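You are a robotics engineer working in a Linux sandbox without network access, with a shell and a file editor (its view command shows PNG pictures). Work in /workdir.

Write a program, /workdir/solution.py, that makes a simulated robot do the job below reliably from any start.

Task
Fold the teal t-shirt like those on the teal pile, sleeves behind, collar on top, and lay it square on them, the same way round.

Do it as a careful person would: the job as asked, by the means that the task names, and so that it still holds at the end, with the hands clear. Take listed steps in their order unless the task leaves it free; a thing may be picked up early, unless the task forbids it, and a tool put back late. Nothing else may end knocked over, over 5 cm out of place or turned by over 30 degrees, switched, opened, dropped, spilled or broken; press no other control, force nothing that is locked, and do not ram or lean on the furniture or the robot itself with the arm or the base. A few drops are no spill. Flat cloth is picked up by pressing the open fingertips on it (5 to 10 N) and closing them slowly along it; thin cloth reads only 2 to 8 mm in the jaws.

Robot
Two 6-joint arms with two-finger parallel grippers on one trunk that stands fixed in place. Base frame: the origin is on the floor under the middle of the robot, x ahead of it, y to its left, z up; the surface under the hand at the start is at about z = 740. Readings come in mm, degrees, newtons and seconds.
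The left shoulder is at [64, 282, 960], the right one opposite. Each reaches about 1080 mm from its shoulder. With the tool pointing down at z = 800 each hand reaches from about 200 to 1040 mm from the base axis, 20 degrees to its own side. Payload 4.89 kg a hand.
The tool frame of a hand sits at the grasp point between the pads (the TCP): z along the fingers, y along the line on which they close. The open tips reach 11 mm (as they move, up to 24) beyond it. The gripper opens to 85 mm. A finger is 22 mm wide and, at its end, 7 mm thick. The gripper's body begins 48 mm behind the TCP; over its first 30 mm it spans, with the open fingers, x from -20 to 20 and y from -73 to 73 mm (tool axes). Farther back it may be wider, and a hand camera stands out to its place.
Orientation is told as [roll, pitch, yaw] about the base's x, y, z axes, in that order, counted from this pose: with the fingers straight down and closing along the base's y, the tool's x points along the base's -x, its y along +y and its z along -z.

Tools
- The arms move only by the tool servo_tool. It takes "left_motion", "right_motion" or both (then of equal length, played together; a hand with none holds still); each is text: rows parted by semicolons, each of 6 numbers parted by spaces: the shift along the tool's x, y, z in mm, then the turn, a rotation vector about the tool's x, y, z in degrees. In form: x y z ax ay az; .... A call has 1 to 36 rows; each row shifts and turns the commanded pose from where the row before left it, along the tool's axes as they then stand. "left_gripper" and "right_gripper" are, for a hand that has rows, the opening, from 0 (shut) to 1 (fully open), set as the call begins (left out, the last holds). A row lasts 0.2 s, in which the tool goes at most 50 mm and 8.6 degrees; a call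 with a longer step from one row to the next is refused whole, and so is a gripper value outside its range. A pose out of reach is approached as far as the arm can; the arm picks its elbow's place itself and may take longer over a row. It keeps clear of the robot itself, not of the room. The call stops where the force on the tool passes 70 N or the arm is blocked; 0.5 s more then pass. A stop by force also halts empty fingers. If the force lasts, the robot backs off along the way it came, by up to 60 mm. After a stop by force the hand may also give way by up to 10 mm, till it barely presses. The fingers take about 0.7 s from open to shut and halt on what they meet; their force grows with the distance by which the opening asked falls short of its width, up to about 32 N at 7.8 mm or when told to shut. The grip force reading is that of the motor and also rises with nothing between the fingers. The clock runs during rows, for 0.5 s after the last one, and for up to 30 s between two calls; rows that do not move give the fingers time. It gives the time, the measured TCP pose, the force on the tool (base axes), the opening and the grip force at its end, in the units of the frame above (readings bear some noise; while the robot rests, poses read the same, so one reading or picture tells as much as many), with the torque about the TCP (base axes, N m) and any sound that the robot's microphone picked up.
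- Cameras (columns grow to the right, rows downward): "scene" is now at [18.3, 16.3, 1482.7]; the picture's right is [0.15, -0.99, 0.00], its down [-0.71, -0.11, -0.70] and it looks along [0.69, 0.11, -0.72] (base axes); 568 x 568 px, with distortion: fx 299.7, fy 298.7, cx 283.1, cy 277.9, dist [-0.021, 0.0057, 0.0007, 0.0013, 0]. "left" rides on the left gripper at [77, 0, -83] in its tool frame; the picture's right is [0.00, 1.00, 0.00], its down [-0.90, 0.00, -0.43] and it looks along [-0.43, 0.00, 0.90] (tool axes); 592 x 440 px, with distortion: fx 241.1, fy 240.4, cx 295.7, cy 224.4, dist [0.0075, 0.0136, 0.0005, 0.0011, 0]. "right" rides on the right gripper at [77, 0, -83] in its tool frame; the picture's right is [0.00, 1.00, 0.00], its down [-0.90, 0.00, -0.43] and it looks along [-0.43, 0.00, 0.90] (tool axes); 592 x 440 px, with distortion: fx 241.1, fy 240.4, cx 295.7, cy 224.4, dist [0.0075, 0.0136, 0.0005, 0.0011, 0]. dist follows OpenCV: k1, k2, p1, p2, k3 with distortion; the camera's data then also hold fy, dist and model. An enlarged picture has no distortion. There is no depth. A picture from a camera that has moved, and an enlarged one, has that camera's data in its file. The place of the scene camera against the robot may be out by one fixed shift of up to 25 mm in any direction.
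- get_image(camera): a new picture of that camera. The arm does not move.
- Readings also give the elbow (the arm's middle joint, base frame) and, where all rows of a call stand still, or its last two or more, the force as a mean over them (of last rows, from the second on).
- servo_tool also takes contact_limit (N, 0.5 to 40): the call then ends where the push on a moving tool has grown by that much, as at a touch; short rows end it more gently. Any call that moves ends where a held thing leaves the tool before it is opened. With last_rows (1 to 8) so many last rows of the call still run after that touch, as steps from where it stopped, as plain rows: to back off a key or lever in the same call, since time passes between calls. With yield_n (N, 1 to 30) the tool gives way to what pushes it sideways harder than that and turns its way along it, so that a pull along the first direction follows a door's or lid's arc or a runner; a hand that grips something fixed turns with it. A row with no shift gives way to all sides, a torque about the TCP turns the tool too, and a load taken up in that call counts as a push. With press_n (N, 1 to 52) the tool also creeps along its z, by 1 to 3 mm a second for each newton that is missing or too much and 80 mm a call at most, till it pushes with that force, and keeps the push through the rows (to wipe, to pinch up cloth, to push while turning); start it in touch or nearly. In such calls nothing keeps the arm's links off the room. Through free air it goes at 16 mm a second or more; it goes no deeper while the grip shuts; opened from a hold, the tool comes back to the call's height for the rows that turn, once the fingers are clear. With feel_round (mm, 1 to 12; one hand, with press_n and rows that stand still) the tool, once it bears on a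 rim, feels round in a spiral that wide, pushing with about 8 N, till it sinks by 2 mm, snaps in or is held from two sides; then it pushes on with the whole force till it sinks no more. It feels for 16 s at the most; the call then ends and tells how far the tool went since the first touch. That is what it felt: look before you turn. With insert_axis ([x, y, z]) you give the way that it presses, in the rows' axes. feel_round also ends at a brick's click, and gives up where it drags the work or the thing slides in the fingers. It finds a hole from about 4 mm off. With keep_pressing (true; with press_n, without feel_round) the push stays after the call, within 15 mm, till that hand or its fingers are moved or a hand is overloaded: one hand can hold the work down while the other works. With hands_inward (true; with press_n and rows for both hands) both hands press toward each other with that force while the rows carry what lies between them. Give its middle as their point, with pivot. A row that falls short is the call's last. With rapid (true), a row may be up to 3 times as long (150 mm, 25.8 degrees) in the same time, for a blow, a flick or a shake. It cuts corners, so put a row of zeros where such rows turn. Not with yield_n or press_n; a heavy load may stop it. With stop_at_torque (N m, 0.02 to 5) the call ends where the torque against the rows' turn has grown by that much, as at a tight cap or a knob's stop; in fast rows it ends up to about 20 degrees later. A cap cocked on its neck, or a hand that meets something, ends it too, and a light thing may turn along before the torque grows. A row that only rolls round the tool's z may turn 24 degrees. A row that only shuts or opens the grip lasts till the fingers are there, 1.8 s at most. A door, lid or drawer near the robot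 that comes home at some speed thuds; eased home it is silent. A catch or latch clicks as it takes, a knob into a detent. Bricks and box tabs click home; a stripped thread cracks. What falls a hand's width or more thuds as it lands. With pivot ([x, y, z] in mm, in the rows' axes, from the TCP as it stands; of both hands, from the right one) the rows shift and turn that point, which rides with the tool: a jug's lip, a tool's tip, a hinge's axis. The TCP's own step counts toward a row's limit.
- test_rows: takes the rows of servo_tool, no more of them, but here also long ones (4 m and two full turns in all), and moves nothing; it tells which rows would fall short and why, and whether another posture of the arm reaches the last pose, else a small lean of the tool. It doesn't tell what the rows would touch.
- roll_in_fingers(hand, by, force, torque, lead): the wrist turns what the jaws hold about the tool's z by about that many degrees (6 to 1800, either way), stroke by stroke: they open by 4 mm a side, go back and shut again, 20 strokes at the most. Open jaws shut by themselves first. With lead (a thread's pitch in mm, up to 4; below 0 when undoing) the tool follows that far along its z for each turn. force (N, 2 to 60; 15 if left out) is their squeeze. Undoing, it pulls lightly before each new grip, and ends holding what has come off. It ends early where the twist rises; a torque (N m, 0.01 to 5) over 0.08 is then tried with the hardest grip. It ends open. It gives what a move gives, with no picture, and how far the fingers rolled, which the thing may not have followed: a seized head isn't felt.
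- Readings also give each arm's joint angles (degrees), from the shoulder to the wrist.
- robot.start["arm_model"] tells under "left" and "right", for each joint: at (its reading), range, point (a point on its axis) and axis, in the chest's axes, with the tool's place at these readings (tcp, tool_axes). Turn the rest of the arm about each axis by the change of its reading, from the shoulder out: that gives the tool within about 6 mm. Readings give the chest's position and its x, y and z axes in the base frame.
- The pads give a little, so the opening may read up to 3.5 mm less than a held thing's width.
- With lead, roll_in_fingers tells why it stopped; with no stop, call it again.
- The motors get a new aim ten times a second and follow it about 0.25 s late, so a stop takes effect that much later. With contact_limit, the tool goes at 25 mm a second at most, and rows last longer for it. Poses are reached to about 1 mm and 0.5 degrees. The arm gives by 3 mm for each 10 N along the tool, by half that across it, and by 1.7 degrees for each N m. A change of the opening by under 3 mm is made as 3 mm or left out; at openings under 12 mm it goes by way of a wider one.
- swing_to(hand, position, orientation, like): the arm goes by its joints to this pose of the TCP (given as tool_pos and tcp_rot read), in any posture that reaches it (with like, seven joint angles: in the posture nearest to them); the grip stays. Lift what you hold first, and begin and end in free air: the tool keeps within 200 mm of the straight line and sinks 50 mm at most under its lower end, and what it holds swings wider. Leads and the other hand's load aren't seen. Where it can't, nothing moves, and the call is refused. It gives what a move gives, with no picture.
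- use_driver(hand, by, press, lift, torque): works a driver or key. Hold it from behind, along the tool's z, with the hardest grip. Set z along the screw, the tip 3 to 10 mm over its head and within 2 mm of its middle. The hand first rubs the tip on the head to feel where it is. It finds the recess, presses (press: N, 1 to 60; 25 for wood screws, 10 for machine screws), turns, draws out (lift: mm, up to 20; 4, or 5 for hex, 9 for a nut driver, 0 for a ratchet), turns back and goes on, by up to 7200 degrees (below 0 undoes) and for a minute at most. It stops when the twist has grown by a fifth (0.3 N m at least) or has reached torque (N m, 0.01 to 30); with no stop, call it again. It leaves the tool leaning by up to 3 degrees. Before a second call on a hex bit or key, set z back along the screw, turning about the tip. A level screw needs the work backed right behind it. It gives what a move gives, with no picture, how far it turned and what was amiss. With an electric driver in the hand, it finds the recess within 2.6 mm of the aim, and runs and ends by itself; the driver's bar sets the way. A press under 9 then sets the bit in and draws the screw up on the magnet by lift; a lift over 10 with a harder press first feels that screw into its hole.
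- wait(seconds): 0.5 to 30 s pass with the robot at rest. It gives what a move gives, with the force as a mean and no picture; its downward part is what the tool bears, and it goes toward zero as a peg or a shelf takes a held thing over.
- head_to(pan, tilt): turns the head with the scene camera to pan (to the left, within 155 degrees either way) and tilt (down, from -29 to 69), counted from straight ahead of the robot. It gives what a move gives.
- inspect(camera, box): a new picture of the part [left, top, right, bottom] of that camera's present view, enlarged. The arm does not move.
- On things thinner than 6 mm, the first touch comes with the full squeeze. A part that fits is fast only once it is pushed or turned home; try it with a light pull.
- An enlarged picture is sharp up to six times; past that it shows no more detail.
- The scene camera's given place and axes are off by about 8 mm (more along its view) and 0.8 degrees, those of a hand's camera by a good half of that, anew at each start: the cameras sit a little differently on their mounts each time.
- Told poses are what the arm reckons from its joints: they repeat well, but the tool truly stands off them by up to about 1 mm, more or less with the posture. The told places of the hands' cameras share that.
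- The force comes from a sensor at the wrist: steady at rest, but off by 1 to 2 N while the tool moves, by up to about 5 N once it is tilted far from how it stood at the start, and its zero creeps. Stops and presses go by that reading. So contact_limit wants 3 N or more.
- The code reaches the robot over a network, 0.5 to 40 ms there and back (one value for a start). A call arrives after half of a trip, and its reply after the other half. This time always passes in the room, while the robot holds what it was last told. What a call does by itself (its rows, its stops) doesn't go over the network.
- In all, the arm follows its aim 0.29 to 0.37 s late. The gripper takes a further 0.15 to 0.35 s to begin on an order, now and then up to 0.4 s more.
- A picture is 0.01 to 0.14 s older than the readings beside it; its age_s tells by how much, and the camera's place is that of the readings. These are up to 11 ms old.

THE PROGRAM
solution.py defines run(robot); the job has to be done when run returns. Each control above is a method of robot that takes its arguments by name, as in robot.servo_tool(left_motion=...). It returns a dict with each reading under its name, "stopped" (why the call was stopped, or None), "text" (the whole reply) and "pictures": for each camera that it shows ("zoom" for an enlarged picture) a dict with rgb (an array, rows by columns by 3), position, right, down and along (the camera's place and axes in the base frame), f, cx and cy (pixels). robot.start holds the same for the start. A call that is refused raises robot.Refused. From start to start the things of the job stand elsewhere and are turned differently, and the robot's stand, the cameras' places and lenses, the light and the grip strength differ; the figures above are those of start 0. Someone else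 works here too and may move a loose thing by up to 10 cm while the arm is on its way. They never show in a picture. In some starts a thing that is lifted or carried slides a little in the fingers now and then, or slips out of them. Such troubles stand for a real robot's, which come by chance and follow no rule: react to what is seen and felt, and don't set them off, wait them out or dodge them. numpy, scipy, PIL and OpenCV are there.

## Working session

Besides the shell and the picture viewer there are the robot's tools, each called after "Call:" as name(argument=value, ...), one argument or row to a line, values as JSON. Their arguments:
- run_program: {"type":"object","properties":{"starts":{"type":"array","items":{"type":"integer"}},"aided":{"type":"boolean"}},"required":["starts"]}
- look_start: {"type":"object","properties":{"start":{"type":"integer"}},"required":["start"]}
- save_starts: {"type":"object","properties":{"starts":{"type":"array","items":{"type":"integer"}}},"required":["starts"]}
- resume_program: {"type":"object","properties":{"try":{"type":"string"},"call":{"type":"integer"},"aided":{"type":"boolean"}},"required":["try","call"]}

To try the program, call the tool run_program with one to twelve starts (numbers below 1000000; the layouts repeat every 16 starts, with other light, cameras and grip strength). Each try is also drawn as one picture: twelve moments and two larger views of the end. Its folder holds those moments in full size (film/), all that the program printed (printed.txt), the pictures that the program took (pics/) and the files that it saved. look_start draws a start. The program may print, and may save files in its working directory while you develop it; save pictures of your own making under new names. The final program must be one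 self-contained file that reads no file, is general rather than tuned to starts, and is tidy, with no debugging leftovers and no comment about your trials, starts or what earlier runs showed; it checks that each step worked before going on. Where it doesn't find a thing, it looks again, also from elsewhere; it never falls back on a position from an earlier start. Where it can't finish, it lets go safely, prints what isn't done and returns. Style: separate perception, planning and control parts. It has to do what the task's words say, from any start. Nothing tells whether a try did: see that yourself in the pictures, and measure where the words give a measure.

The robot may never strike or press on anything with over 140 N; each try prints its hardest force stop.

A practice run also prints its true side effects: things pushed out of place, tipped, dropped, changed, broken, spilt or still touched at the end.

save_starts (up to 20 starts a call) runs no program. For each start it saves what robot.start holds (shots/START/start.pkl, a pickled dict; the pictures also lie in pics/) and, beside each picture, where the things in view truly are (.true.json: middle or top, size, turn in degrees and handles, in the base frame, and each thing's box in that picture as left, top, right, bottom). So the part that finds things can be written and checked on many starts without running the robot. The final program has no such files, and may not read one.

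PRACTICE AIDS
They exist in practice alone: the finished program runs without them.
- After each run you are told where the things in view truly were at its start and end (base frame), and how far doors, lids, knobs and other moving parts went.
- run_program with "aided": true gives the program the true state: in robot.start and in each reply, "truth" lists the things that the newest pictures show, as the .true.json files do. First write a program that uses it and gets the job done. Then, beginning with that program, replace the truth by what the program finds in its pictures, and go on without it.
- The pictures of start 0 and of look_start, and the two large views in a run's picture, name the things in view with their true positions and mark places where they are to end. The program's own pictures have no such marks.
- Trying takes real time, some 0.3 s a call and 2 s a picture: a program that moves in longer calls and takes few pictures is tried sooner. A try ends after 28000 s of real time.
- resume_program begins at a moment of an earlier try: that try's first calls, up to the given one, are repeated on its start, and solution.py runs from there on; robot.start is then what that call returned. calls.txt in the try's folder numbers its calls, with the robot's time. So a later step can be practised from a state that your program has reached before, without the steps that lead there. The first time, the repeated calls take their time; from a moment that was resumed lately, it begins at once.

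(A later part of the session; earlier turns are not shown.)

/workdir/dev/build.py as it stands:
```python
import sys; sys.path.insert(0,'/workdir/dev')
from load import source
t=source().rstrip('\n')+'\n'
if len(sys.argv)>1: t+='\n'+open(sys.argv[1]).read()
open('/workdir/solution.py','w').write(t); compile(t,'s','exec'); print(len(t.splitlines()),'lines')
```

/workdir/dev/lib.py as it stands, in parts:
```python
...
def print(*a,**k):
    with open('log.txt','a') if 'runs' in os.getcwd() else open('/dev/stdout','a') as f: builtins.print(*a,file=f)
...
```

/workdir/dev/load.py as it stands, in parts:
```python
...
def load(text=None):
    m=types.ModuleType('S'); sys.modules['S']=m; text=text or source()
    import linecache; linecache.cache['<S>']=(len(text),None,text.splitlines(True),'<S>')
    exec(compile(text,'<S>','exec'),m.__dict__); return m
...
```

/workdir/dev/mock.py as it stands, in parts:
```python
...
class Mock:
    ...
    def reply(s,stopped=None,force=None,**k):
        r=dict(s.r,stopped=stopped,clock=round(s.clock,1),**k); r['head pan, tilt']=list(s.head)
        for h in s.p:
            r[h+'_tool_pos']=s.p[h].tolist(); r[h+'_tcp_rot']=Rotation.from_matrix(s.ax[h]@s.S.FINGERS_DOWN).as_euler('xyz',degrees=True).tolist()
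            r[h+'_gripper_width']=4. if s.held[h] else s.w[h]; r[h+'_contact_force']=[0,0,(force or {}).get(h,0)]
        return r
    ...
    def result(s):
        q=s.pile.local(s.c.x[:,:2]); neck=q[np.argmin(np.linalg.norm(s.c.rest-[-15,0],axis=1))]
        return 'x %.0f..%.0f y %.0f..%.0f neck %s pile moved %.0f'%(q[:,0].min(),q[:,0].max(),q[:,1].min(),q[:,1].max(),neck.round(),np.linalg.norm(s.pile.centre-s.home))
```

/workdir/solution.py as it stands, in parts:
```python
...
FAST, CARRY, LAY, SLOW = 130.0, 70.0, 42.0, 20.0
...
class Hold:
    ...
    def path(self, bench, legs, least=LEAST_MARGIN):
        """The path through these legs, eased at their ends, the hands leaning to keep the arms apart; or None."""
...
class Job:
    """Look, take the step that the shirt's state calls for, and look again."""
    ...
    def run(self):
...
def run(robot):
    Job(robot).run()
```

```bash
cd /workdir && cat src/e_planning.py | sed -n 1,380p
```

```text
# ----------------------------------------------------------------------------------------
# Planning: room for the arms, grasps and paths
# ----------------------------------------------------------------------------------------
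# A path is a list of legs; a leg is (mm a row, {hand: pose}). A leg without poses is a pause.

FAST, CARRY, LAY, SLOW = 130.0, 70.0, 42.0, 20.0
STILL = (SLOW, {})
LOOKOUT = {hand: np.array([500.0, SIDE[hand] * 350, 1180, 0, 0, 0]) for hand in HANDS}
ASIDE = {hand: np.array([380.0, SIDE[hand] * 560, 1150, 0, 0, 0]) for hand in HANDS}
HOVER = 100.0
LAYER, PACKET_HEIGHT, DRAPE_RADIUS = 3.0, 20.0, 25.0
LEAST_MARGIN = -8.0
LEANS = np.vstack([[0, 0], 14 * heading(np.arange(0, 360, 60)), 28 * heading(np.arange(30, 360, 60))])


def shortfall(margin, wanted):
    return np.maximum(wanted - margin, 0.0) ** 2


@dataclass
class Bench:
    """The table top, the pile on it and the arms that work there."""

    arms: dict
    low: np.ndarray
    high: np.ndarray
    z: float
    pile: Rect = None
    pile_top: float = None

    def on_table(self, places):
        return np.minimum(places - self.low, self.high - places).min(-1)

    def draped(self, places):
        """Where cloth spread over these places comes to lie: beyond the near edge it hangs down."""
        over = np.maximum(self.low[0] - places[..., 0], 0)
        bend = np.minimum(over / DRAPE_RADIUS, np.pi / 2)
        drop = over + DRAPE_RADIUS * (1 - np.cos(bend) - bend)
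        return joined(places[..., 0] + over - DRAPE_RADIUS * np.sin(bend), places[..., 1], self.z + LAYER - drop)

    def room(self, places, overhang):
        """How far cloth at these places is from the wall, the pile, hanging over too far and being out of sight."""
        edges = np.minimum(places - self.low + [overhang, 0], self.high - places - [30, 0]).min(-1)
        sight = 2 * places[..., 0] + 50 - np.abs(places[..., 1])
        return np.minimum(np.minimum(edges, sight), -1.5 * self.pile.depth(places) - 40)

    def hands_near(self, place):
        """Both hands, the one whose arm stands nearer to this place first."""
        return sorted(HANDS, key=lambda hand: norm(place - self.arms[hand].base))

    def middle(self):
        """The middle of the wider stretch of table beside the pile, as far as both hands reach it."""
        ys = self.pile.corners()[:, 1]
        ends = max((self.low[1], ys.min()), (ys.max(), self.high[1]), key=lambda e: e[1] - e[0])
        return np.array([np.clip(self.low[0] + 280, 560, 720), np.mean(np.clip(ends, -650, 650))])

    def margin(self, poses):
        """How far the arms stay from the end of their reach, the wall, the table, the trunk and each other."""
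        margins, bulk = [pose[..., 0] - 170 for pose in poses.values()], []
        for hand, arm in self.arms.items():
            reach, balls = arm.posture(poses.get(hand, ASIDE[hand]))
            clear = np.minimum(self.high[0] - balls[..., 0], balls[..., 2] - self.z + 15)
            trunk = np.where(balls[..., 5:, 2] > 1200, 75, 150)
            clear[..., 5:] = np.minimum(clear[..., 5:], norm(balls[..., 5:, :2]) - trunk)
            margins += [reach, (clear - Arm.RADII).min(-1)]
            bulk.append(np.moveaxis(balls, -1, 0).astype(np.float32))
        apart = np.sqrt(sum((a[..., None] - b[..., None, :]) ** 2 for a, b in zip(*bulk)))
        apart -= Arm.RADII[:, None] + Arm.RADII
        return np.min(np.broadcast_arrays(*margins, apart.min((-2, -1)) - 38), axis=0)

    def effort(self, poses):
        """How awkward these poses are."""
        return 5 * shortfall(self.margin(poses), 25) + 0.5 * sum(norm(pose[..., 4:]) ** 2 for pose in poses.values())

    def effort_at(self, places, z, closing=None):
        """How awkward it is to have the fingertips over these places {hand: places}, closing along this angle."""
        poses = {}
        for hand, place in places.items():
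            azimuth = self.arms[hand].azimuth(place)
            yaw = azimuth if closing is None else azimuth + wrap(closing + 90 - azimuth, 180)
            poses[hand] = self.arms[hand].pose_at(at_height(place, z), yaw, self.z)
        return self.effort(poses)

    def pinch_effort(self, places, closing=None):
        return self.effort_at(places, self.z, closing) + sum(
            3 * shortfall(self.on_table(place), 45) + 0.3 * shortfall(900 - norm(place - self.arms[hand].base), 0)
            for hand, place in places.items())

    def fold_effort(self, places):
        """How awkward it is to pinch a fold line at these places, closing across it, and to lift it."""
        closing = line_angle(*places.values()) + 90
        return self.pinch_effort(places, closing) + self.effort_at(places, self.z + HOVER, closing)


def by_hands(a, b):
    """Two places, shared out between the hands as their sides of the table suggest."""
    a_is_left = (dot(a - b, turned(unit(a + b + [400, 0]), 90)) > 0)[..., None]
    return {"left": np.where(a_is_left, a, b), "right": np.where(a_is_left, b, a)}


def line_angle(left, right):
    """The angle of the line from the right hand to the left one, within half a turn of their lying side by side."""
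    return 90 + wrap(bearing(left - right) - 90)


def plan_sightings(bench, view):
    """Sets of poses whose shut fingertips show against the bare table."""
    arms, z, eye = bench.arms, bench.z, view.camera.position
    green = view.colour[..., 1]
    top = view.seen & (bench.on_table(view.grid) > 0)
    bare = ~grown(~top | (green < 0.7 * np.median(green[top])), 70)
    places = view.grid[::20, ::20][bare[::20, ::20]]
    behind = view.camera.cast(at_height(places, z + 45), z)
    places = places[(view.value_at(bare.astype(np.float32), behind) > 0.9) & (np.abs(bearing(places - eye[:2])) < 38)]
    usable = {}
    for hand in HANDS:
        distance = norm(places - arms[hand].base)
        usable[hand] = places[(distance > 380) & (distance < 820) & (places[:, 0] > 470)]
    sets, taken = [], np.array([[650.0, 0.0]])
    for _ in range(5):
        poses, limit = {}, usable["left"][:, 1].max(initial=-1000) - 300
        for hand in HANDS[::-1]:
            free = usable[hand][SIDE[hand] * (usable[hand][:, 1] - limit) > 0]
            if len(free):
                spot = free[np.argmax(norm(free[:, None] - taken).min(1))]
                taken, limit = np.vstack([taken, spot]), spot[1] + 290
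                sight = np.append(spot, z + 40) - eye
                steep = max(0.0, np.degrees(np.arctan2(-sight[2], np.hypot(*sight[:2]))) - 44)
                pose = tip_pose(eye + sight, bearing(sight) + 90 * SIDE[hand], -steep * unit(sight[:2]), z)
                poses = {**poses, hand: pose} if bench.margin({**poses, hand: pose}) > 0 else poses
        sets += [poses] if poses else []
    return sets


def pinch_options(bench, hand, grasp, surface, leeway, turn_to_come, opening):
    """The best poses that set both open fingertips on the surface, and their costs.

    A grasp is a place and the way along which the fingers close, give or take the leeway.
    """
    place, closing = grasp
    azimuth = bench.arms[hand].azimuth(place)
    turn, flip, lean = (a.ravel() for a in np.meshgrid(np.arange(-leeway, leeway + 1, 15), (90, -90), (0, 12, 22, 32)))
    yaw = azimuth + wrap(closing + turn + flip - azimuth)
    outward = heading(yaw) * np.sign(np.cos(np.radians(yaw - azimuth)))[:, None]
    poses = tip_pose(np.append(place, surface), yaw, lean[:, None] * outward, surface, opening)
    margin = np.minimum(bench.arms[hand].posture(poses)[0], bench.arms[hand].posture(raised(poses, HOVER))[0])
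    cost = np.abs(turn) + 0.8 * lean + 0.15 * np.abs(yaw - azimuth) + np.maximum(np.abs(yaw + turn_to_come) - 110, 0)
    best = np.argsort(cost + shortfall(margin, 10))[:22]
    return poses[best], cost[best]


def plan_pinches(bench, grasps, surface, leeway, later_angle=90.0, opening=PINCH_OPENING):
    """The poses for grasps {hand: grasp}, or None if they can't be made."""
    places = np.array([place for place, _ in grasps.values()])
    if bench.on_table(places).min() < 8 or surface < bench.pile_top and bench.pile.depth(places).max() > -35:
        return None
    turn = later_angle - line_angle(grasps["left"][0], grasps["right"][0]) if len(grasps) == 2 else 0.0
    options = {hand: pinch_options(bench, hand, grasps[hand], surface, leeway, turn, opening) for hand in grasps}
    picks = dict(zip(options, np.indices([len(cost) for _, cost in options.values()]).reshape(len(options), -1)))
    poses = {hand: options[hand][0][pick] for hand, pick in picks.items()}
    above = {**ASIDE, **{hand: raised(pose, HOVER) for hand, pose in poses.items()}}
    on_the_way = {hand: LOOKOUT[hand] + 0.75 * (above[hand] - LOOKOUT[hand]) for hand in HANDS}
    margin = np.min([bench.margin(stage) for stage in (poses, on_the_way, above)], axis=0)
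    cost = sum(options[hand][1][pick] for hand, pick in picks.items()) + 0.1 * shortfall(margin, 20)
    best = np.argmin(cost + 1e4 * (margin < LEAST_MARGIN))
    return {hand: pose[best] for hand, pose in poses.items()} if margin[best] >= LEAST_MARGIN else None


def plan_pairs(bench, first, second, leeway):
    """The poses for two grasps on the table, first by the hands that suit them and then the other way round."""
    if by_hands(first[0], second[0])["left"][1] != first[0][1]:
        first, second = second, first
    pairs = (first, second), (second, first)
    return filter(None, (plan_pinches(bench, dict(zip(HANDS, pair)), bench.z + LAYER, leeway) for pair in pairs))


def plan_single(bench, grasp, surface, leeway):
    """The pose of the nearest hand that can make this grasp, or None."""
    hands = bench.hands_near(grasp[0])
    return next(filter(None, (plan_pinches(bench, {hand: grasp}, surface, leeway) for hand in hands)), None)


def plan_second_pinches(poses, hands):
    """For these of two hands, poses a little nearer the other one."""
    line = np.array([*heading(Hold(poses).station[3]), 0, 0, 0, 0])
    return {hand: poses[hand] - SIDE[hand] * 18 * line for hand in hands}


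def cheapest_walk(costs, states, stiffness):
    """One of the states for each row of costs, such that these costs and the changes of state sum up to least."""
    changes = stiffness * norm(states[:, None] - states) ** 2
    totals = list(itertools.accumulate(costs, lambda total, cost: (total + changes).min(1) + cost))
    picks = [totals.pop().argmin()]
    while totals:
        picks.append((totals.pop() + changes[picks[-1]]).argmin())
    return states[picks[::-1]]


class Hold:
    """How the hands hold the cloth: a span apart on a line, each turned by its twist against that line.

    A station is [x, y, z, the line's angle, slack]: the hands are that much closer than the span.
    The legs of a hold are (mm a row, station).
    """

    def __init__(self, poses, stretch=0.0, station=None):
        tips = np.array([tip_of(poses[hand]) for hand in HANDS if hand in poses])
        angle = line_angle(*tips) if len(tips) == 2 else 90.0
        self.twist = {hand: pose[3] - angle for hand, pose in poses.items()}
        self.span = norm((tips[0] - tips[-1])[:2]) + stretch
        self.station = np.array([*tips.mean(0), angle, 0.0]) if station is None else station

    def places(self, stations):
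        half = np.maximum(self.span - stations[..., 4:], 0) / 2 * (len(self.twist) - 1) * heading(stations[..., 3])
        return {hand: stations[..., :2] + SIDE[hand] * half for hand in self.twist}

    def poses(self, bench, stations, leans=(0.0, 0.0)):
        poses = {}
        for hand, place in self.places(stations).items():
            arm = bench.arms[hand]
            yaw = stations[..., 3] + self.twist[hand] if len(self.twist) == 2 else arm.azimuth(place)
            poses[hand] = arm.pose_at(at_height(place, stations[..., 2]), yaw, bench.z + 5, leans[HANDS.index(hand)])
        return poses

    def efforts(self, bench, stations):
        """How awkward these stations are with each pair of further leans."""
        effort = bench.effort(self.poses(bench, stations[..., None, None, :], (LEANS[:, None], LEANS)))
        return (effort + np.zeros((len(LEANS), len(LEANS)))).reshape(*stations.shape[:-1], -1)

    def hung(self, points):
        """Where places on the table come to hang, as [drop, way along the line], and the side on which most lie."""
        along, across = turned(points - self.station[:2], -self.station[3]).T
        return joined(np.abs(across), along), int(np.sign(across.mean()))

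    def extent(self, change):
        return norm(change[..., :3]) + np.radians(np.abs(change[..., 3])) * self.span / 2 + np.abs(change[..., 4]) / 2

    def path(self, bench, legs, least=LEAST_MARGIN):
        """The path through these legs, eased at their ends, the hands leaning to keep the arms apart; or None."""
        knots = np.array([self.station] + [end for _, end in legs])
        extents, numbers = self.extent(np.diff(knots, axis=0)), np.arange(len(knots))

        def shares(spacings):
            counts = (extents / spacings).astype(int)
            return np.concatenate([i + np.linspace(0, 1, count + 2)[1:] for i, count in enumerate(counts)])

        steps = np.array([step for step, _ in legs])
        keys, rows = np.append(0, shares(100.0)), shares(steps)
        rows -= np.sin(2 * np.pi * rows) / (4 * np.pi)
        pairs = np.reshape(list(itertools.product(LEANS, LEANS)), (-1, 4))
        leans = blend(rows, keys, cheapest_walk(self.efforts(bench, blend(keys, numbers, knots)), pairs, 1.0))
        poses = self.poses(bench, blend(rows, numbers, knots), (leans[:, :2], leans[:, 2:]))
        if bench.margin(poses).min() < least:
            return None
        return [(1.7 * steps[int(share - 1e-6)], dict(zip(poses, row))) for share, *row in zip(rows, *poses.values())]

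    def route(self, bench, legs, least=LEAST_MARGIN):
        """These legs, after one that lifts the cloth by way of the handiest station if that is needed; or None."""
        start, goal = self.station, legs[0][1]
        if start[2] > goal[2] - 100 and self.path(bench, legs, least):
            return legs
        hub = np.array([620, np.clip(bench.middle()[1], -150, 150), 0, 90, 0])
        ways = [start + 0.1 * (goal - start), (start + goal) / 2, hub]
        vias = np.array([[*place[:2], start[2] + rise * (goal[2] - start[2]), turn[3], goal[4]]
                         for place, turn, rise in itertools.product(ways, ways, (0.3, 0.65, 0.95))])
        passed = np.stack([(start + vias) / 2, vias, (2 * vias + goal) / 3, (vias + 2 * goal) / 3])
        cost = self.efforts(bench, passed).min(-1).sum(0) + self.extent(vias - start) + self.extent(goal - vias)
        for via in vias[np.argsort(cost + 0.7 * (goal[2] - vias[:, 2]))[:2]]:
            if self.path(bench, [(CARRY, via)] + legs, least):
                return [(CARRY, via)] + legs
        return None


@dataclass
class Laying:
    """A way to lay hanging cloth down so that it trails from the hands."""

    drag: float
    step: float
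    slack: float
    overhang: float
    heaped: float = 0.0

    def legs(self, centre, angle, trail, length, surface):
        """The lowest part is let down in a heap, the rest is laid and dragged a little, and the tension is eased."""
        def station(place, height, slack=0.0):
            return joined(*np.moveaxis(place, -1, 0), surface + height, angle, slack)

        laid = length - self.heaped
        start = centre + trail * (laid + self.drag)
        return [(1.5 * self.step, station(start, length + 50)), (SLOW + self.heaped / 5, station(start, laid + 8)),
                (self.step, station(centre, 10)), (SLOW, station(centre, 10, self.slack))]


def plan_lay(bench, hold, outline, sides, later_cost, laying):
    """The cost of the best place to lay the hanging cloth, and the legs that do it; None if there is none.

    The outline is given as [drop, way along the hands' line]. Of the sides {side: cost}, 1 brings
    the face that looks at the robot to the top. later_cost tells what a place means for the next steps.
    """
    length, two = outline[:, 0].max(), len(hold.twist) == 2
    x, y, angle, side = (a.ravel() for a in np.meshgrid(
        np.arange(bench.low[0] + 25, bench.high[0] - 40, 32),
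        np.arange(max(bench.low[1], -600), min(bench.high[1], 800), 32),
        np.arange(-10, 191, 10) if two else np.arange(0, 360, 15), list(sides)))
    centre, along, trail = joined(x, y), heading(angle), heading(angle + 90 * side)
    line = angle if two else np.full(len(angle), 90.0)
    (_, above), _, (_, end), _ = laying.legs(centre, line, trail, length, bench.z)
    possible = np.ones(len(centre), bool)
    for stations in (above, end):
        for hand, place in hold.places(stations).items():
            possible &= (norm(place - bench.arms[hand].base) < 1080) & (place[:, 0] > 170)
    for place in hold.places(end).values():
        possible &= (bench.on_table(place) > 15) & (bench.pile.depth(place) < -55)

    def placing(picks):
        laid = length - laying.heaped
        return lambda point: centre[picks] + min(point[0], laid) * trail[picks] + point[1] * along[picks]

    picks = np.flatnonzero(possible)
    rim = np.array([placing(picks)(point) for point in evenly(hull_of(outline), 110)])
    room = bench.room(rim, laying.overhang).min(0)
    cost = 2 * shortfall(room, 15) + 0.4 * shortfall(bench.on_table(rim), 0).mean(0)
    cost += 0.003 * norm(rim.mean(0) - bench.middle()) ** 2
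    cost += np.where(side[picks] > 0, sides.get(1, 0), sides.get(-1, 0))
    picks, cost = picks[room > -50], cost[room > -50]
    for most, more in ((4000, lambda i: 0.5 * bench.effort(hold.poses(bench, end[i]))),
                       (2500, lambda i: 2 * shortfall(bench.margin(hold.poses(bench, above[i])), 15)),
                       (1500, lambda i: later_cost(placing(i)))):
        best = np.argsort(cost)[:most]
        picks, cost = picks[best], cost[best] + (more(picks[best]) if len(best) else 0)
    for i in np.argsort(cost)[np.unique(np.geomspace(1, max(len(cost), 1), 9).astype(int) - 1)[:len(cost)]]:
        legs = hold.route(bench, laying.legs(centre[picks[i]], line[picks[i]], trail[picks[i]], length, bench.z), 0.0)
        if legs:
            return cost[i], legs
    return None


# ----------------------------------------------------------------------------------------
# Planning: spreading the shirt
# ----------------------------------------------------------------------------------------

WRONG_FACE_COST = 30000.0
EDGE_COSTS = {"shoulder and shoulder": 0, "hem and hem": 6000, "hem and shoulder": 6000, "hem and cuff": 8000}


def plan_loose_lay(bench, hold, outline, sides, later_cost, spare=0.0):
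    """Like plan_lay, but where the cloth is too long for the room, its lowest part is left in a heap.

    That does little harm as long as it takes no more than the spare length.
    """
    laying = Laying(45, LAY * 1.2, 10, 110) if len(hold.twist) == 2 else Laying(45, CARRY, 0, -20)
    plans = []
    for heaped, harm in ((0, 0), (70, 5000), (180, 20000), (350, 80000)):
        cost = 25 * heaped if heaped <= spare else harm
        if not plans or min(plan[0] for plan in plans) > cost:
            plan = plan_lay(bench, hold, outline, sides, later_cost, replace(laying, heaped=heaped))
            plans += [(plan[0] + cost, plan[1])] if plan else []
    return min(plans, key=lambda plan: plan[0], default=None)


def corner_grasp(patch, corner):
    inward = patch.inward(corner)
    return corner + 22 * inward, bearing(inward)


def plan_one_corner(bench, patch, surface, skip):
    """One hand's pose on a part of the cloth that stands out and is not known only as a high part's shadow."""
    def merit(corner):
        facing = -patch.inward(corner) @ unit(corner - patch.view.camera.position[:2])
        heaped = patch.area < 90000 and np.ptp(patch.outline, axis=0).max() < 450
        return norm(corner - patch.centre) - (300 * max(facing, 0) if heaped else 0)

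    found = []
    for corner in [*sorted(patch.corners(), key=merit, reverse=True), *patch.outline[::25]]:
        poses = plan_single(bench, corner_grasp(patch, corner), surface, 90)
        found += [poses] if poses else []
        if len(found) > skip:
            break
    return found[-1] if found else None
```

```bash
cd /workdir && cat > /tmp/miss.py <<'EOF'
import sys,time,traceback,os; sys.path.insert(0,'/workdir/dev')
import numpy as np,load,mock
S=load.load(); np.set_printoptions(precision=0,suppress=True)
no=int(sys.argv[1])
near,left,pl=mock.LAY[no%16]; flat=np.array([near+300,min(left-380,pl+480),0.])
M=mock.Mock(S,no,flat); job=S.Job(M); S.MOST_STEPS=4; S.FOLD_TOLERANCE=60; S.MOST_STACKINGS=1
orig=M.servo_tool; n=[0]
def st(**k):
    r=orig(**k)
    if k.get('left_gripper')==0 and k.get('right_gripper')==0 and all(M.held.values()):
        n[0]+=1; h=('left','right')[n[0]%2]; M.held[h]={}; r=M.reply(); print('forced miss',h,job.moves[-1:])
    return r
M.servo_tool=st
job.run(); print(job.moves,M.result(),M.warn[:3],M.clock)
EOF
OMP_NUM_THREADS=1 timeout 500 python3 /tmp/miss.py 0 & OMP_NUM_THREADS=1 timeout 500 python3 /tmp/miss.py 7; wait; python3 dev/build.py; wc -l solution.py; tail -5 solution.py
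```

```text
forced miss right ['shoulder and shoulder']
forced miss left ['across']
forced miss right ['stack']
Not done: the shirt on the pile is off the middle.
['shoulder and shoulder', 'across', 'push', 'stack'] x -143..186 y -150..268 neck [146. 188.] pile moved 1 [] 164.08000000001013
forced miss right ['shoulder and shoulder']
forced miss left ['across']
forced miss right ['stack']
Not done: the shirt on the pile is off the middle.
['shoulder and shoulder', 'across', 'push', 'stack'] x -184..201 y -139..148 neck [184.  13.] pile moved 1 [] 164.48000000001034
1994 lines
1994 solution.py
            print(f"Not done: {text}.")


def run(robot):
    Job(robot).run()
```

```bash
cd /workdir && (OMP_NUM_THREADS=1 timeout 500 python3 dev/trymock.py 0 0 & OMP_NUM_THREADS=1 timeout 500 python3 dev/trymock.py 0 7; wait); cat src/e_planning.py | sed -n 380,700p
```

```text
Not done: the shirt on the pile is over the edge.
Not done: the shirt on the pile is too narrow.
Not done: the shirt on the pile is sticking out.
Not done: the shirt on the pile is off the middle.
0 280 ['shoulder and shoulder', 'across', 'push', 'stack'] clock 153 real 40 x -208..195 y -142..162 neck [182.  16.] pile moved 1 [] 0 
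     u30 [-6. -1.]; u30 [-6. -1.]; edge shoulder and shoulder; lay [915.  40.  90.]; u30 [-6.  0.]; u30 [-6.  0.]; u10 [-2.  0.]; halve [499. 232.  40.]; flaws [ 5.  0. -2.  2.  3.]; stack True -1 right [-56.  83.]; push (['right'], array([-56.,  83.])); flaws [ 3.  0. -2.  1.  3.]; stack True -1 right [0. 0.]; final [30. 20. 21. 33. 24.]; push (['right'], array([ 55., -81.]))
Not done: the shirt on the pile is off the middle.
7 385 ['shoulder and shoulder', 'across', 'push', 'stack'] clock 154 real 41 x -144..209 y -154..151 neck [182.  50.] pile moved 1 [] 0 
     u30 [-6. -1.]; u30 [-6. -1.]; edge shoulder and shoulder; lay [1021.   40.   90.]; u30 [-6. -0.]; u32 [-6.  0.]; u9 [-1.  0.]; halve [637. 264.  20.]; flaws [ 7.  1. -2.  2.  2.]; stack True -1 right [-36. 156.]; push (['right'], array([-36., 156.])); flaws [ 7.  1. -2.  2.  2.]; stack True -1 right [0. 0.]; final [  5. -11.  21.  12.  47.]; push (['right'], array([  36., -154.]))
    return found[-1] if found else None


def ends_and_apex(points):
    """The two points farthest apart, the one nearer the apex first, and the apex farthest from their line."""
    hull = hull_of(points)
    apart = norm(hull[:, None] - hull)
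    a, b = hull[list(np.unravel_index(apart.argmax(), apart.shape))]
    apex = hull[np.abs((hull - a) @ turned(unit(b - a), 90)).argmax()]
    return (a, b, apex) if norm(a - apex) < norm(b - apex) else (b, a, apex)


def plan_two_corners(bench, patch, pairs):
    """Poses on the first of these pairs of corners by which the shirt can be lifted, or None."""
    for pair in pairs:
        for poses in plan_pairs(bench, *(corner_grasp(patch, corner) for corner in pair), 90):
            if norm(pair[0] - pair[1]) > 280 and plan_showing(bench, Hold(poses)):
                return poses
    return None


def edge_ends(fit):
    """Where the corners and shoulders can be taken, as {(name, side): (how far they stray from the fit, place)}."""
    ends, corners = {}, fit.patch.corners()
    for side in (1, -1):
        for name, point in (("hem", HEM_CORNER * [1, side]), ("cuff", CUFF * [1, side])):
            corner = min(corners, key=lambda c: norm(c - fit.place(point)), default=fit.patch.outline[0])
            stray = max(fit.misfit_near(point, 40), norm(corner - fit.place(point)) / 2.5)
            ends[name, side] = stray, corner_grasp(fit.patch, corner)[0]
        points = [np.array([top_edge_at(y), y * side]) for y in (SHOULDER[1] - 15, SHOULDER[1] - 70)]
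        misfits = [fit.misfit_near(point, 35) for point in points]
        pick = int(misfits[0] > max(14, misfits[1]))
        ends["shoulder", side] = misfits[pick], fit.patch.inside_edge(fit.place(points[pick]), fit.angle, 22)
    return {end: found for end, found in ends.items() if found[0] < 28}


def likely_edges(fit):
    """The edges by which the shirt may be lifted, as (cost, name, their two grasps)."""
    ends = edge_ends(fit)
    for name, cost in EDGE_COSTS.items():
        first, second = name.split(" and ")
        for side, other in [(1, -1)] if first == second else [(1, 1), (-1, -1)]:
            if (first, side) in ends and (second, other) in ends:
                misfits, places = zip(ends[first, side], ends[second, other])
                closing = bearing(places[0] - places[1]) + 90
                yield cost + 8 * sum(np.square(misfits)), name, [(place, closing) for place in places]


def plan_flat_lay(bench, hold, outline, marks, face_side):
    """The cost and legs for laying the open shirt face up, so that it can be folded across or lifted by its shoulders.

    The marks are the two ends of that fold, the two shoulders and the logo. The fold is handiest with the collar ahead.
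    """
    def later_cost(place):
        places = [place(mark.clip([0, -np.inf])) for mark in marks]
        hands = by_hands(*places[:2])
        behind = dot(turned(hands["left"] - hands["right"], 90), places[2] - places[0]) > 0
        return bench.fold_effort(hands) + 0.3 * bench.pinch_effort(by_hands(*places[2:4])) + 1500 * behind

    spare = outline[:, 0].max() - marks[[0, 1, 4], 0].max() - 75
    return plan_loose_lay(bench, hold, outline, {face_side: 0.0, -face_side: WRONG_FACE_COST}, later_cost, spare)


def fold_marks(fit):
    ends = [[x, side * SHOULDER[1]] for x in (SHIRT_MIDDLE[0], SHOULDER[0] - 20) for side in (1, -1)]
    return fit.place([*ends, LOGO])


def plan_edge(bench, fit, penalties):
    """The name of the edge by which the shirt is best lifted and laid flat, and the poses for it; or None."""
    best_cost, best = np.inf, None
    for cost, name, grasps in sorted(likely_edges(fit), key=lambda edge: edge[0]):
        cost += penalties.get(name, 0)
        for poses in plan_pairs(bench, *grasps, 90) if cost < best_cost else ():
            hold = Hold(poses)
            outline, body_side = hold.hung(fit.place(shirt_outline()))
            legs = plan_showing(bench, hold)
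            plan = legs and plan_flat_lay(bench, Hold(poses, 20, legs[-1][1]), outline, hold.hung(fold_marks(fit))[0],
                                          body_side if fit.face_up else -body_side)
            if plan and cost + plan[0] < best_cost:
                best_cost, best = cost + plan[0], (name, poses)
    return best


def plan_showing(bench, hold):
    """The legs that lift the cloth and let it hang free before the camera, with room to stretch it; or None."""
    height, y = 710 if len(hold.twist) == 2 else 790, np.clip(bench.middle()[1], -200, 200)
    for x in (680, 590, 500):
        shown = np.array([x, y, bench.z + height, 90, 30])
        legs = hold.route(bench, [(CARRY * 1.2, shown), (FAST, shown - [0, 0, 0, 0, 150])])
        if legs:
            return legs[:-1]
    return None


def plan_spreading_lay(bench, hold, hanging):
    """The legs that lay the shown cloth down so that the grasps that come next are within reach, or None."""
    outline = hanging.outline[::4].clip([0, -np.inf])
    length = outline[:, 0].max()
    if len(hold.twist) == 1:
        outline = np.array([[0, 0], [150, 110], [length, 90], [length, -90], [150, -110]])
        pair, sides = [[20, 0], [length - 20, 0]], {1: 0.0}
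    else:
        fit = ShirtFit(hanging)
        if fit.share > 0.4 and hanging.area > 200000:
            plan = plan_flat_lay(bench, hold, outline, fold_marks(fit), -1 if hanging.logo is None else 1)
            return plan and plan[1]
        near, _, apex = ends_and_apex(outline)
        pair, sides = (apex, near), {1: 0.0, -1: 0.0}
    plan = plan_loose_lay(bench, hold, outline, sides, lambda place: bench.pinch_effort(by_hands(*map(place, pair))))
    return plan and plan[1]


# ----------------------------------------------------------------------------------------
# Planning: folding and stacking
# ----------------------------------------------------------------------------------------
# The shirt is first folded across, its hem under its shoulders. It is then lifted by one lengthwise
# fold line, so that both flaps hang down and can't swing out. On the pile the far flap is laid first,
# and the body back over it and over the near flap.

STRETCH = 40.0
CREASE_BULGE, PILE_ROUNDING = 6.0, 10.0
COLLAR_INSET, CREASE_INSET = 74.0, 24.0


@dataclass
class Stacking:
    """A way to lay the halved shirt on the pile at a place: by the fold line on one side, one hand at the collar."""

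    pile: Rect
    side: int
    collar_hand: str
    cost: float = 0.0

    @property
    def angle(self):
        return self.pile.angle + (0 if self.collar_hand == "left" else 180)

    def shared(self, collar_end, crease_end):
        return {hand: collar_end if hand == self.collar_hand else crease_end for hand in HANDS}

    def fold_line(self, length):
        """Where the hands take a halved shirt of this length, in its own frame."""
        return joined([-COLLAR_INSET, CREASE_INSET - length], self.side * (self.pile.width / 2 + 7))

    def legs(self, top):
        """The hands wait over the pile for the cloth to stop swinging, lay it out one way and come back.

        The cloth lags where they turn, and the fold stands out beyond them where they end. The far fold
        takes up more cloth at the crease and sags that way, so it is put down skewed and nearer the collar.
        """
        def station(across, height, ahead, skew, slack=0.0):
            place = self.pile.place([(CREASE_INSET - COLLAR_INSET) / 2 + ahead, self.side * across])
            return np.array([*place, top + height, self.angle + self.side * skew, slack])

        half = self.pile.width / 2
        drop, turn = CUFF[1] + half + 5, (-half - 34, 2 * half + 10)
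        start, end = turn[0] + drop - turn[1], (half - 19, 16, 7, -1.5)
        return [*[(CARRY, station(start, drop + 40, 16, 5))] * 10, (30, station(start, drop, 16, 5)),
                (30, station(*turn, 16, 5)), (30, station(*end)), (SLOW, station(*end, 18))]


def plan_stackings(bench, cloth=None):
    """The ways to lay the shirt on the pile, the best first.

    For each the pile is pushed as far as both hands need, but not against the outline of this cloth.
    """
    pile, ways = bench.pile, []
    inward = pile.angle - 90 * np.sign(pile.centre[1]) + np.arange(-30, 31, 15)
    shifts = np.vstack([[0, 0], (np.arange(40, 450, 30)[:, None, None] * heading(inward)).reshape(-1, 2)])
    on_table = bench.on_table(pile.corners()[:, None] + shifts).min(0)
    shifts = shifts[on_table >= min(5, on_table[0])]
    if cloth is not None:
        shifts = shifts[(pile.depth(cloth[::4, None] - shifts).max(0) < -22) | ~shifts.any(1)]
    for side, collar_hand in itertools.product((1, -1), HANDS):
        way = Stacking(pile, side, collar_hand)
        places = pile.place(way.fold_line(pile.length + STRETCH))
        hold = Hold(way.shared(*(np.array([*place, 0, pile.angle, 0, 0]) for place in places)))
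        above, *_, turn, end, _ = (station for _, station in way.legs(bench.pile_top))
        stations = np.array([above, turn, end])[:, None] + joined(*shifts.T, 0, 0, 0)
        cost = hold.efforts(bench, stations).min(-1).sum(0) + 18 * norm(shifts) + 600 * shifts.any(1)
        goal = Rect(pile.centre + shifts[cost.argmin()], pile.angle, pile.length, pile.width)
        ways.append(Stacking(goal, side, collar_hand, cost.min()))
    return sorted(ways, key=lambda way: way.cost)


def plan_clearing(bench):
    """A place for the pile that leaves the table before the robot free to work on."""
    away = -np.sign(bench.middle()[1] - bench.pile.centre[1])
    ys = away * bench.pile.corners()[:, 1]
    room = max(away * bench.low[1], away * bench.high[1]) - ys.max() - 15
    return bench.pile.centre + [0, away * np.clip(150 - ys.min(), 0, max(room, 0)) * (ys.min() < 70)]


def plan_halving(bench, fit, length, ways):
    """The poses and legs that lift the shirt this far below its collar and lay it down on its hem; or None.

    It is laid where it is handiest for one of these ways of stacking it.
    """
    ends = [(fit.patch.inside_edge(fit.place([-length, side * HEM_CORNER[1]]), fit.angle + 90 * side, 22), fit.angle)
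            for side in (1, -1)]
    plans = []
    for poses in plan_pairs(bench, *ends, 15):
        hold = Hold(poses, STRETCH)
        halved = shirt_outline(length)
        outline, rim, *lines = (hold.hung(fit.place(points))[0] for points in (
            halved, evenly(hull_of(halved), 130), *(way.fold_line(length) for way in ways)))

        def later_cost(place, rim=rim, lines=lines):
            costs, placed = [], np.array([place(point) for point in rim])
            for way, line in zip(ways, lines):
                hands = way.shared(*map(place, line))
                turn = np.abs(line_angle(*hands.values()) - way.angle)
                costs.append(way.cost + bench.fold_effort(hands) + 0.1 * turn ** 2 + 4 * shortfall(-turn, -115)
                             + 3 * shortfall(-way.pile.depth(placed).max(0), 45))
            return np.min(costs, axis=0)

        sides = {hold.hung(fit.place([LOGO]))[1]: 0.0}
        plan = plan_lay(bench, hold, outline, sides, later_cost, Laying(35, LAY, STRETCH, 90))
        plans += [(plan[0], poses, plan[1])] if plan else []
    return min(plans, key=lambda plan: plan[0])[1:] if plans else None


def plan_stack(bench, halved, way):
    """The poses and legs that take the halved shirt by a fold line and lay it on the pile in this way, or None."""
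    places = halved.frame.place(way.fold_line(halved.length))
    grasps = way.shared(*((place, halved.frame.angle + 90) for place in places))
    poses = plan_pinches(bench, grasps, bench.z + 2 * LAYER, 0, way.angle, DEEP_OPENING)
    if poses is None:
        return None
    hold = Hold(poses, STRETCH / 2)
    if any(abs(way.angle + twist) >= 90 for twist in hold.twist.values()):
        return None
    legs = hold.route(bench, way.legs(bench.pile_top), 0.0)
    return (poses, legs) if legs else None


def plan_pats(bench, way):
    """One hand's poses for pressing down the shirt on the pile where its folds cross and where it was held."""
    pile = bench.pile
    hand = bench.hands_near(pile.centre)[0]
    shares = np.array([[-0.38, -0.39], [-0.33, -0.1], [-0.38, 0.4], [0.22, 0.39]])
    places = pile.place(shares * [pile.length, way.side * pile.width])
    top = bench.pile_top + 2 * LAYER
    plans = (plan_pinches(bench, {hand: (place, pile.angle)}, top, 15, opening=DEEP_OPENING) for place in places)
    return list(filter(None, plans))


def plan_unstacking(bench, packet, skip):
    """One hand's pose for lifting the shirt off the pile, or None. Taken by its collar, it falls open."""
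    pile = bench.pile
    grasps = [(pile.place([along * pile.length, across * pile.width]), pile.angle)
              for along, across in ((0.2, 0.36), (0.2, -0.36), (0, 0), (-0.3, 0))]
    if packet is not None:
        collar = packet.outline[pile.local(packet.outline)[:, 0].argmax()]
        grasps[:0] = [(collar - inset * heading(pile.angle), pile.angle + turn) for inset, turn in ((26, 90), (18, 0))]
    return plan_single(bench, grasps[skip % len(grasps)], bench.pile_top + 2 * LAYER, 15)


def plan_look_down(bench, place):
    """A hand and the pose from which its camera looks down on a place, past the fingers; or None."""
    for height, hand in itertools.product((540, 480, 420), bench.hands_near(place)):
        yaw = bench.arms[hand].azimuth(place) + np.arange(-150, 151, 30)
        poses = joined(*place, bench.pile_top + height, yaw, *(-13 * heading(yaw)).T)
        poses[:, :3] -= axes_of(poses) @ Arm.HAND_BALLS[-1]
        margin = bench.margin({hand: poses})
        if margin.max() > 10:
            return hand, poses[np.argmax(np.minimum(margin, 30))]
    return None


def plan_withdrawal(arms, poses, floor):
    """The path that raises these hands off the cloth and takes them out of the camera's way."""
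    clear, high = {}, {}
    for hand, pose in poses.items():
        tip = tip_of(pose)
        clear[hand] = raised(pose, np.clip(floor + 90 - tip[2], 0, 35))
        above = np.append(tip[:2] + 0.2 * (LOOKOUT[hand] - pose)[:2], max(tip[2], floor + 160))
        high[hand] = arms[hand].pose_at(above, pose[3], floor, pose[4:] / 2)
    return [(LAY, clear), (FAST, high), (FAST, {hand: LOOKOUT[hand] for hand in poses})]


def plan_push(bench, goal, lean):
    """One hand's path and the pile's shift for sliding it toward a goal with the open fingertips; or None."""
    pile, shift = bench.pile, goal - bench.pile.centre
    for normal in sorted(pile.angle + np.arange(0, 360, 90), key=lambda a: abs(wrap(bearing(shift) - a)))[:2]:
        slant = np.clip(wrap(bearing(shift) - normal), -32, 32)
        way = heading(normal + slant)
        depth = (pile.width if abs(wrap(normal - pile.angle, 180)) > 45 else pile.length) / 2 + 11
        contact = pile.centre - way * depth / np.cos(np.radians(slant))
        end = contact + way * (shift @ way)
        tips = at_height([contact - 35 * way, end, end - 25 * way], bench.z)
        for hand in bench.hands_near(contact):
            arm = bench.arms[hand]
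            outward, azimuth = np.sign(heading(normal) @ (contact - arm.base)), arm.azimuth(contact)
            for tilt, yaw in itertools.product((lean, 0, 15 * outward, 30 * outward), (normal + 180, normal)):
                poses = tip_pose(tips, azimuth + wrap(yaw - azimuth), tilt * heading(normal), bench.z + 5, FULL_OPENING)
                poses = np.vstack([raised(poses[0], 130), poses, raised(poses[2], 130)])
                if shift @ way > 10 and bench.margin({hand: poses}).min() > 0:
                    steps = FAST, LAY, SLOW, SLOW, CARRY
                    return [(step, {hand: pose}) for step, pose in zip(steps, poses)], end - contact
    return None
```

Call:
run_program(
  starts=[100,101,102,103,104,105,106,107,108,109,110,111],
)

```text
start 100: the program ran to its end; ended at 261 s after 160 calls; force stops 0; side effects: none; picture: runs/021_start100/film.png
truly, at the start (base frame, mm): teal t-shirt middle [707.0, -155.0, 781.0], its own corners (two of the hem, then the upper outer ends) [[599.0, -61.0, 742.0], [715.0, -138.0, 741.0], [598.0, -192.0, 743.0], [675.0, -55.0, 741.0]], the middle of its top edge [832.0, -219.0, 749.0], 13% lying open; folded teal t-shirt middle [714.0, -523.0, 769.0], turned -110.0 degrees; folded teal t-shirt middle [717.0, -511.0, 749.0], turned -112.0 degrees
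truly, at the end (base frame, mm): teal t-shirt middle [703.0, -509.0, 790.0], its own corners (two of the hem, then the upper outer ends) [[856.0, -520.0, 781.0], [801.0, -591.0, 783.0], [775.0, -500.0, 790.0], [728.0, -539.0, 785.0]], the middle of its top edge [879.0, -555.0, 781.0], 30% lying open

start 101: the program ran to its end; ended at 1517 s after 836 calls; force stops 0; side effects: none; picture: runs/021_start101/film.png
truly, at the start (base frame, mm): teal t-shirt middle [731.0, -188.0, 781.0], its own corners (two of the hem, then the upper outer ends) [[589.0, -203.0, 742.0], [724.0, -171.0, 741.0], [684.0, -293.0, 743.0], [636.0, -144.0, 741.0]], the middle of its top edge [863.0, -139.0, 749.0], 13% lying open; folded teal t-shirt middle [823.0, -526.0, 769.0], turned -89.0 degrees; folded teal t-shirt middle [829.0, -521.0, 749.0], turned -91.0 degrees
truly, at the end (base frame, mm): teal t-shirt middle [680.0, 82.0, 743.0], its own corners (two of the hem, then the upper outer ends) [[949.0, -107.0, 751.0], [900.0, 174.0, 746.0], [480.0, 242.0, 750.0], [473.0, -78.0, 726.0]], the middle of its top edge [476.0, 132.0, 682.0], 62% lying open
Trying again: the cloth slipped out of the fingers.
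Trying again: the cloth slipped out of the fingers.
Folding anew: the shirt on the pile is over the edge.
Trying again: stopped in row 14 (left hand): the held thing left the tool; the commanded pose is now the measured one.
Trying again: the cloth slipped out of the fingers.
Not done: the shirt isn't folded and on the pile.

start 102: the program ran to its end; ended at 982 s after 533 calls; force stops 0; side effects: none; picture: runs/021_start102/film.png
truly, at the start (base frame, mm): teal t-shirt middle [713.0, -66.0, 781.0], its own corners (two of the hem, then the upper outer ends) [[592.0, 10.0, 742.0], [717.0, -48.0, 741.0], [610.0, -119.0, 743.0], [665.0, 28.0, 741.0]], the middle of its top edge [846.0, -110.0, 749.0], 13% lying open; folded teal t-shirt middle [684.0, -452.0, 769.0], turned -69.0 degrees; folded teal t-shirt middle [683.0, -452.0, 749.0], turned -72.0 degrees
truly, at the end (base frame, mm): teal t-shirt middle [654.0, -457.0, 789.0], its own corners (two of the hem, then the upper outer ends) [[753.0, -381.0, 781.0], [787.0, -446.0, 782.0], [720.0, -393.0, 795.0], [710.0, -470.0, 780.0]], the middle of its top edge [828.0, -395.0, 781.0], 32% lying open
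Folding anew: the shirt on the pile is over the edge.
Folding anew: the shirt on the pile is over the edge.

start 103: the program ran to its end; ended at 259 s after 160 calls; force stops 0; side effects: none; picture: runs/021_start103/film.png
truly, at the start (base frame, mm): teal t-shirt middle [690.0, 13.0, 781.0], its own corners (two of the hem, then the upper outer ends) [[550.0, 43.0, 742.0], [688.0, 31.0, 741.0], [612.0, -72.0, 743.0], [613.0, 84.0, 741.0]], the middle of its top edge [830.0, 18.0, 749.0], 13% lying open; folded teal t-shirt middle [721.0, -487.0, 769.0], turned -92.0 degrees; folded teal t-shirt middle [726.0, -486.0, 749.0], turned -94.0 degrees
truly, at the end (base frame, mm): teal t-shirt middle [702.0, -483.0, 790.0], its own corners (two of the hem, then the upper outer ends) [[814.0, -476.0, 791.0], [827.0, -557.0, 785.0], [761.0, -455.0, 797.0], [782.0, -496.0, 780.0]], the middle of its top edge [893.0, -480.0, 781.0], 30% lying open

start 104: the program ran to its end; ended at 274 s after 165 calls; force stops 0; side effects: none; picture: runs/021_start104/film.png
truly, at the start (base frame, mm): teal t-shirt middle [669.0, 1.0, 781.0], its own corners (two of the hem, then the upper outer ends) [[528.0, 26.0, 742.0], [667.0, 19.0, 741.0], [594.0, -87.0, 743.0], [590.0, 70.0, 741.0]], the middle of its top edge [809.0, 10.0, 749.0], 13% lying open
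truly, at the end (base frame, mm): teal t-shirt middle [688.0, -563.0, 789.0], its own corners (two of the hem, then the upper outer ends) [[802.0, -538.0, 784.0], [819.0, -636.0, 785.0], [753.0, -523.0, 794.0], [765.0, -597.0, 780.0]], the middle of its top edge [881.0, -560.0, 781.0], 32% lying open

start 105: the program ran to its end; ended at 379 s after 213 calls; force stops 0; side effects: none; picture: runs/021_start105/film.png
truly, at the start (base frame, mm): teal t-shirt middle [440.0, 232.0, 781.0], its own corners (two of the hem, then the upper outer ends) [[298.0, 217.0, 742.0], [433.0, 249.0, 741.0], [393.0, 127.0, 743.0], [345.0, 276.0, 741.0]], the middle of its top edge [572.0, 280.0, 749.0], 13% lying open; folded teal t-shirt middle [480.0, -151.0, 769.0], turned -84.0 degrees; folded teal t-shirt middle [483.0, -141.0, 749.0], turned -86.0 degrees
truly, at the end (base frame, mm): teal t-shirt middle [460.0, -147.0, 791.0], its own corners (two of the hem, then the upper outer ends) [[580.0, -126.0, 781.0], [604.0, -206.0, 781.0], [520.0, -121.0, 795.0], [525.0, -181.0, 780.0]], the middle of its top edge [644.0, -133.0, 781.0], 30% lying open

start 106: the program ran to its end; ended at 699 s after 374 calls; force stops 0; side effects: none; picture: runs/021_start106/film.png
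truly, at the start (base frame, mm): teal t-shirt middle [509.0, 290.0, 781.0], its own corners (two of the hem, then the upper outer ends) [[369.0, 317.0, 742.0], [507.0, 309.0, 741.0], [433.0, 203.0, 743.0], [431.0, 360.0, 741.0]], the middle of its top edge [650.0, 297.0, 749.0], 13% lying open; folded teal t-shirt middle [428.0, -34.0, 769.0], turned -97.0 degrees; folded teal t-shirt middle [432.0, -34.0, 749.0], turned -100.0 degrees
truly, at the end (base frame, mm): teal t-shirt middle [409.0, -18.0, 791.0], its own corners (two of the hem, then the upper outer ends) [[491.0, -18.0, 793.0], [511.0, -77.0, 787.0], [487.0, -12.0, 796.0], [484.0, -65.0, 780.0]], the middle of its top edge [608.0, -57.0, 781.0], 32% lying open

start 107: the program ran to its end; ended at 396 s after 231 calls; force stops 1, the hardest at 70 N; side effects: none; picture: runs/021_start107/film.png
truly, at the start (base frame, mm): teal t-shirt middle [700.0, -1.0, 781.0], its own corners (two of the hem, then the upper outer ends) [[560.0, 29.0, 742.0], [698.0, 17.0, 741.0], [622.0, -86.0, 743.0], [623.0, 70.0, 741.0]], the middle of its top edge [841.0, 4.0, 749.0], 13% lying open; folded teal t-shirt middle [652.0, -544.0, 769.0], turned -78.0 degrees; folded teal t-shirt middle [654.0, -534.0, 749.0], turned -81.0 degrees
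truly, at the end (base frame, mm): teal t-shirt middle [645.0, -564.0, 790.0], its own corners (two of the hem, then the upper outer ends) [[755.0, -518.0, 783.0], [771.0, -620.0, 793.0], [696.0, -529.0, 793.0], [722.0, -589.0, 780.0]], the middle of its top edge [839.0, -547.0, 781.0], 31% lying open
Trying again: stopped in row 14 (left hand): the held thing left the tool; the commanded pose is now the measured one.
Trying again: the cloth slipped out of the fingers.

start 108: the program ran to its end; ended at 274 s after 169 calls; force stops 0; side effects: none; picture: runs/021_start108/film.png
truly, at the start (base frame, mm): teal t-shirt middle [610.0, -29.0, 781.0], its own corners (two of the hem, then the upper outer ends) [[473.0, 13.0, 742.0], [609.0, -10.0, 741.0], [525.0, -107.0, 743.0], [539.0, 49.0, 741.0]], the middle of its top edge [750.0, -36.0, 749.0], 13% lying open; folded teal t-shirt middle [576.0, -541.0, 769.0], turned -106.0 degrees; folded teal t-shirt middle [580.0, -532.0, 749.0], turned -108.0 degrees
truly, at the end (base frame, mm): teal t-shirt middle [562.0, -527.0, 790.0], its own corners (two of the hem, then the upper outer ends) [[696.0, -527.0, 782.0], [654.0, -638.0, 784.0], [636.0, -518.0, 793.0], [623.0, -565.0, 780.0]], the middle of its top edge [743.0, -588.0, 781.0], 31% lying open

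start 109: the program ran to its end; ended at 612 s after 344 calls; force stops 1, the hardest at 70 N; side effects: none; picture: runs/021_start109/film.png
truly, at the start (base frame, mm): teal t-shirt middle [773.0, -189.0, 781.0], its own corners (two of the hem, then the upper outer ends) [[632.0, -164.0, 742.0], [771.0, -171.0, 741.0], [698.0, -277.0, 743.0], [694.0, -120.0, 741.0]], the middle of its top edge [913.0, -179.0, 749.0], 13% lying open; folded teal t-shirt middle [688.0, -567.0, 769.0], turned -91.0 degrees; folded teal t-shirt middle [694.0, -565.0, 749.0], turned -93.0 degrees
truly, at the end (base frame, mm): teal t-shirt middle [663.0, -564.0, 792.0], its own corners (two of the hem, then the upper outer ends) [[790.0, -573.0, 788.0], [777.0, -656.0, 783.0], [714.0, -556.0, 805.0], [756.0, -578.0, 780.0]], the middle of its top edge [846.0, -577.0, 781.0], 30% lying open
Trying again: stopped in row 19 (right hand): the force on the tool passed its limit at 70 N (the readings are from after the stop); the commanded pose is now the measured one.
Trying again: the cloth slipped out of the fingers.

start 110: the program ran to its end; ended at 241 s after 143 calls; force stops 0; side effects: none; picture: runs/021_start110/film.png
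truly, at the start (base frame, mm): teal t-shirt middle [541.0, 169.0, 781.0], its own corners (two of the hem, then the upper outer ends) [[415.0, 236.0, 742.0], [544.0, 187.0, 741.0], [443.0, 108.0, 743.0], [486.0, 259.0, 741.0]], the middle of its top edge [678.0, 136.0, 749.0], 13% lying open; folded teal t-shirt middle [470.0, -336.0, 769.0], turned -84.0 degrees; folded teal t-shirt middle [473.0, -326.0, 749.0], turned -86.0 degrees
truly, at the end (base frame, mm): teal t-shirt middle [450.0, -335.0, 790.0], its own corners (two of the hem, then the upper outer ends) [[557.0, -325.0, 791.0], [577.0, -414.0, 786.0], [507.0, -320.0, 806.0], [540.0, -340.0, 780.0]], the middle of its top edge [642.0, -322.0, 781.0], 31% lying open; folded teal t-shirt middle [470.0, -336.0, 769.0], turned -84.0 degrees; folded teal t-shirt middle [473.0, -326.0, 749.0], turned -86.0 degrees

start 111: the program ran to its end; ended at 269 s after 169 calls; force stops 0; side effects: none; picture: runs/021_start111/film.png
truly, at the start (base frame, mm): teal t-shirt middle [618.0, 24.0, 781.0], its own corners (two of the hem, then the upper outer ends) [[484.0, 74.0, 742.0], [619.0, 43.0, 741.0], [529.0, -49.0, 743.0], [552.0, 106.0, 741.0]], the middle of its top edge [758.0, 9.0, 749.0], 13% lying open; folded teal t-shirt middle [617.0, -415.0, 769.0], turned -69.0 degrees; folded teal t-shirt middle [616.0, -414.0, 749.0], turned -72.0 degrees
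truly, at the end (base frame, mm): teal t-shirt middle [594.0, -408.0, 790.0], its own corners (two of the hem, then the upper outer ends) [[703.0, -318.0, 782.0], [730.0, -431.0, 789.0], [643.0, -360.0, 794.0], [650.0, -424.0, 780.0]], the middle of its top edge [773.0, -353.0, 781.0], 31% lying open; folded teal t-shirt middle [611.0, -404.0, 769.0], turned -72.0 degrees; folded teal t-shirt middle [609.0, -405.0, 749.0], turned -73.0 degrees
```

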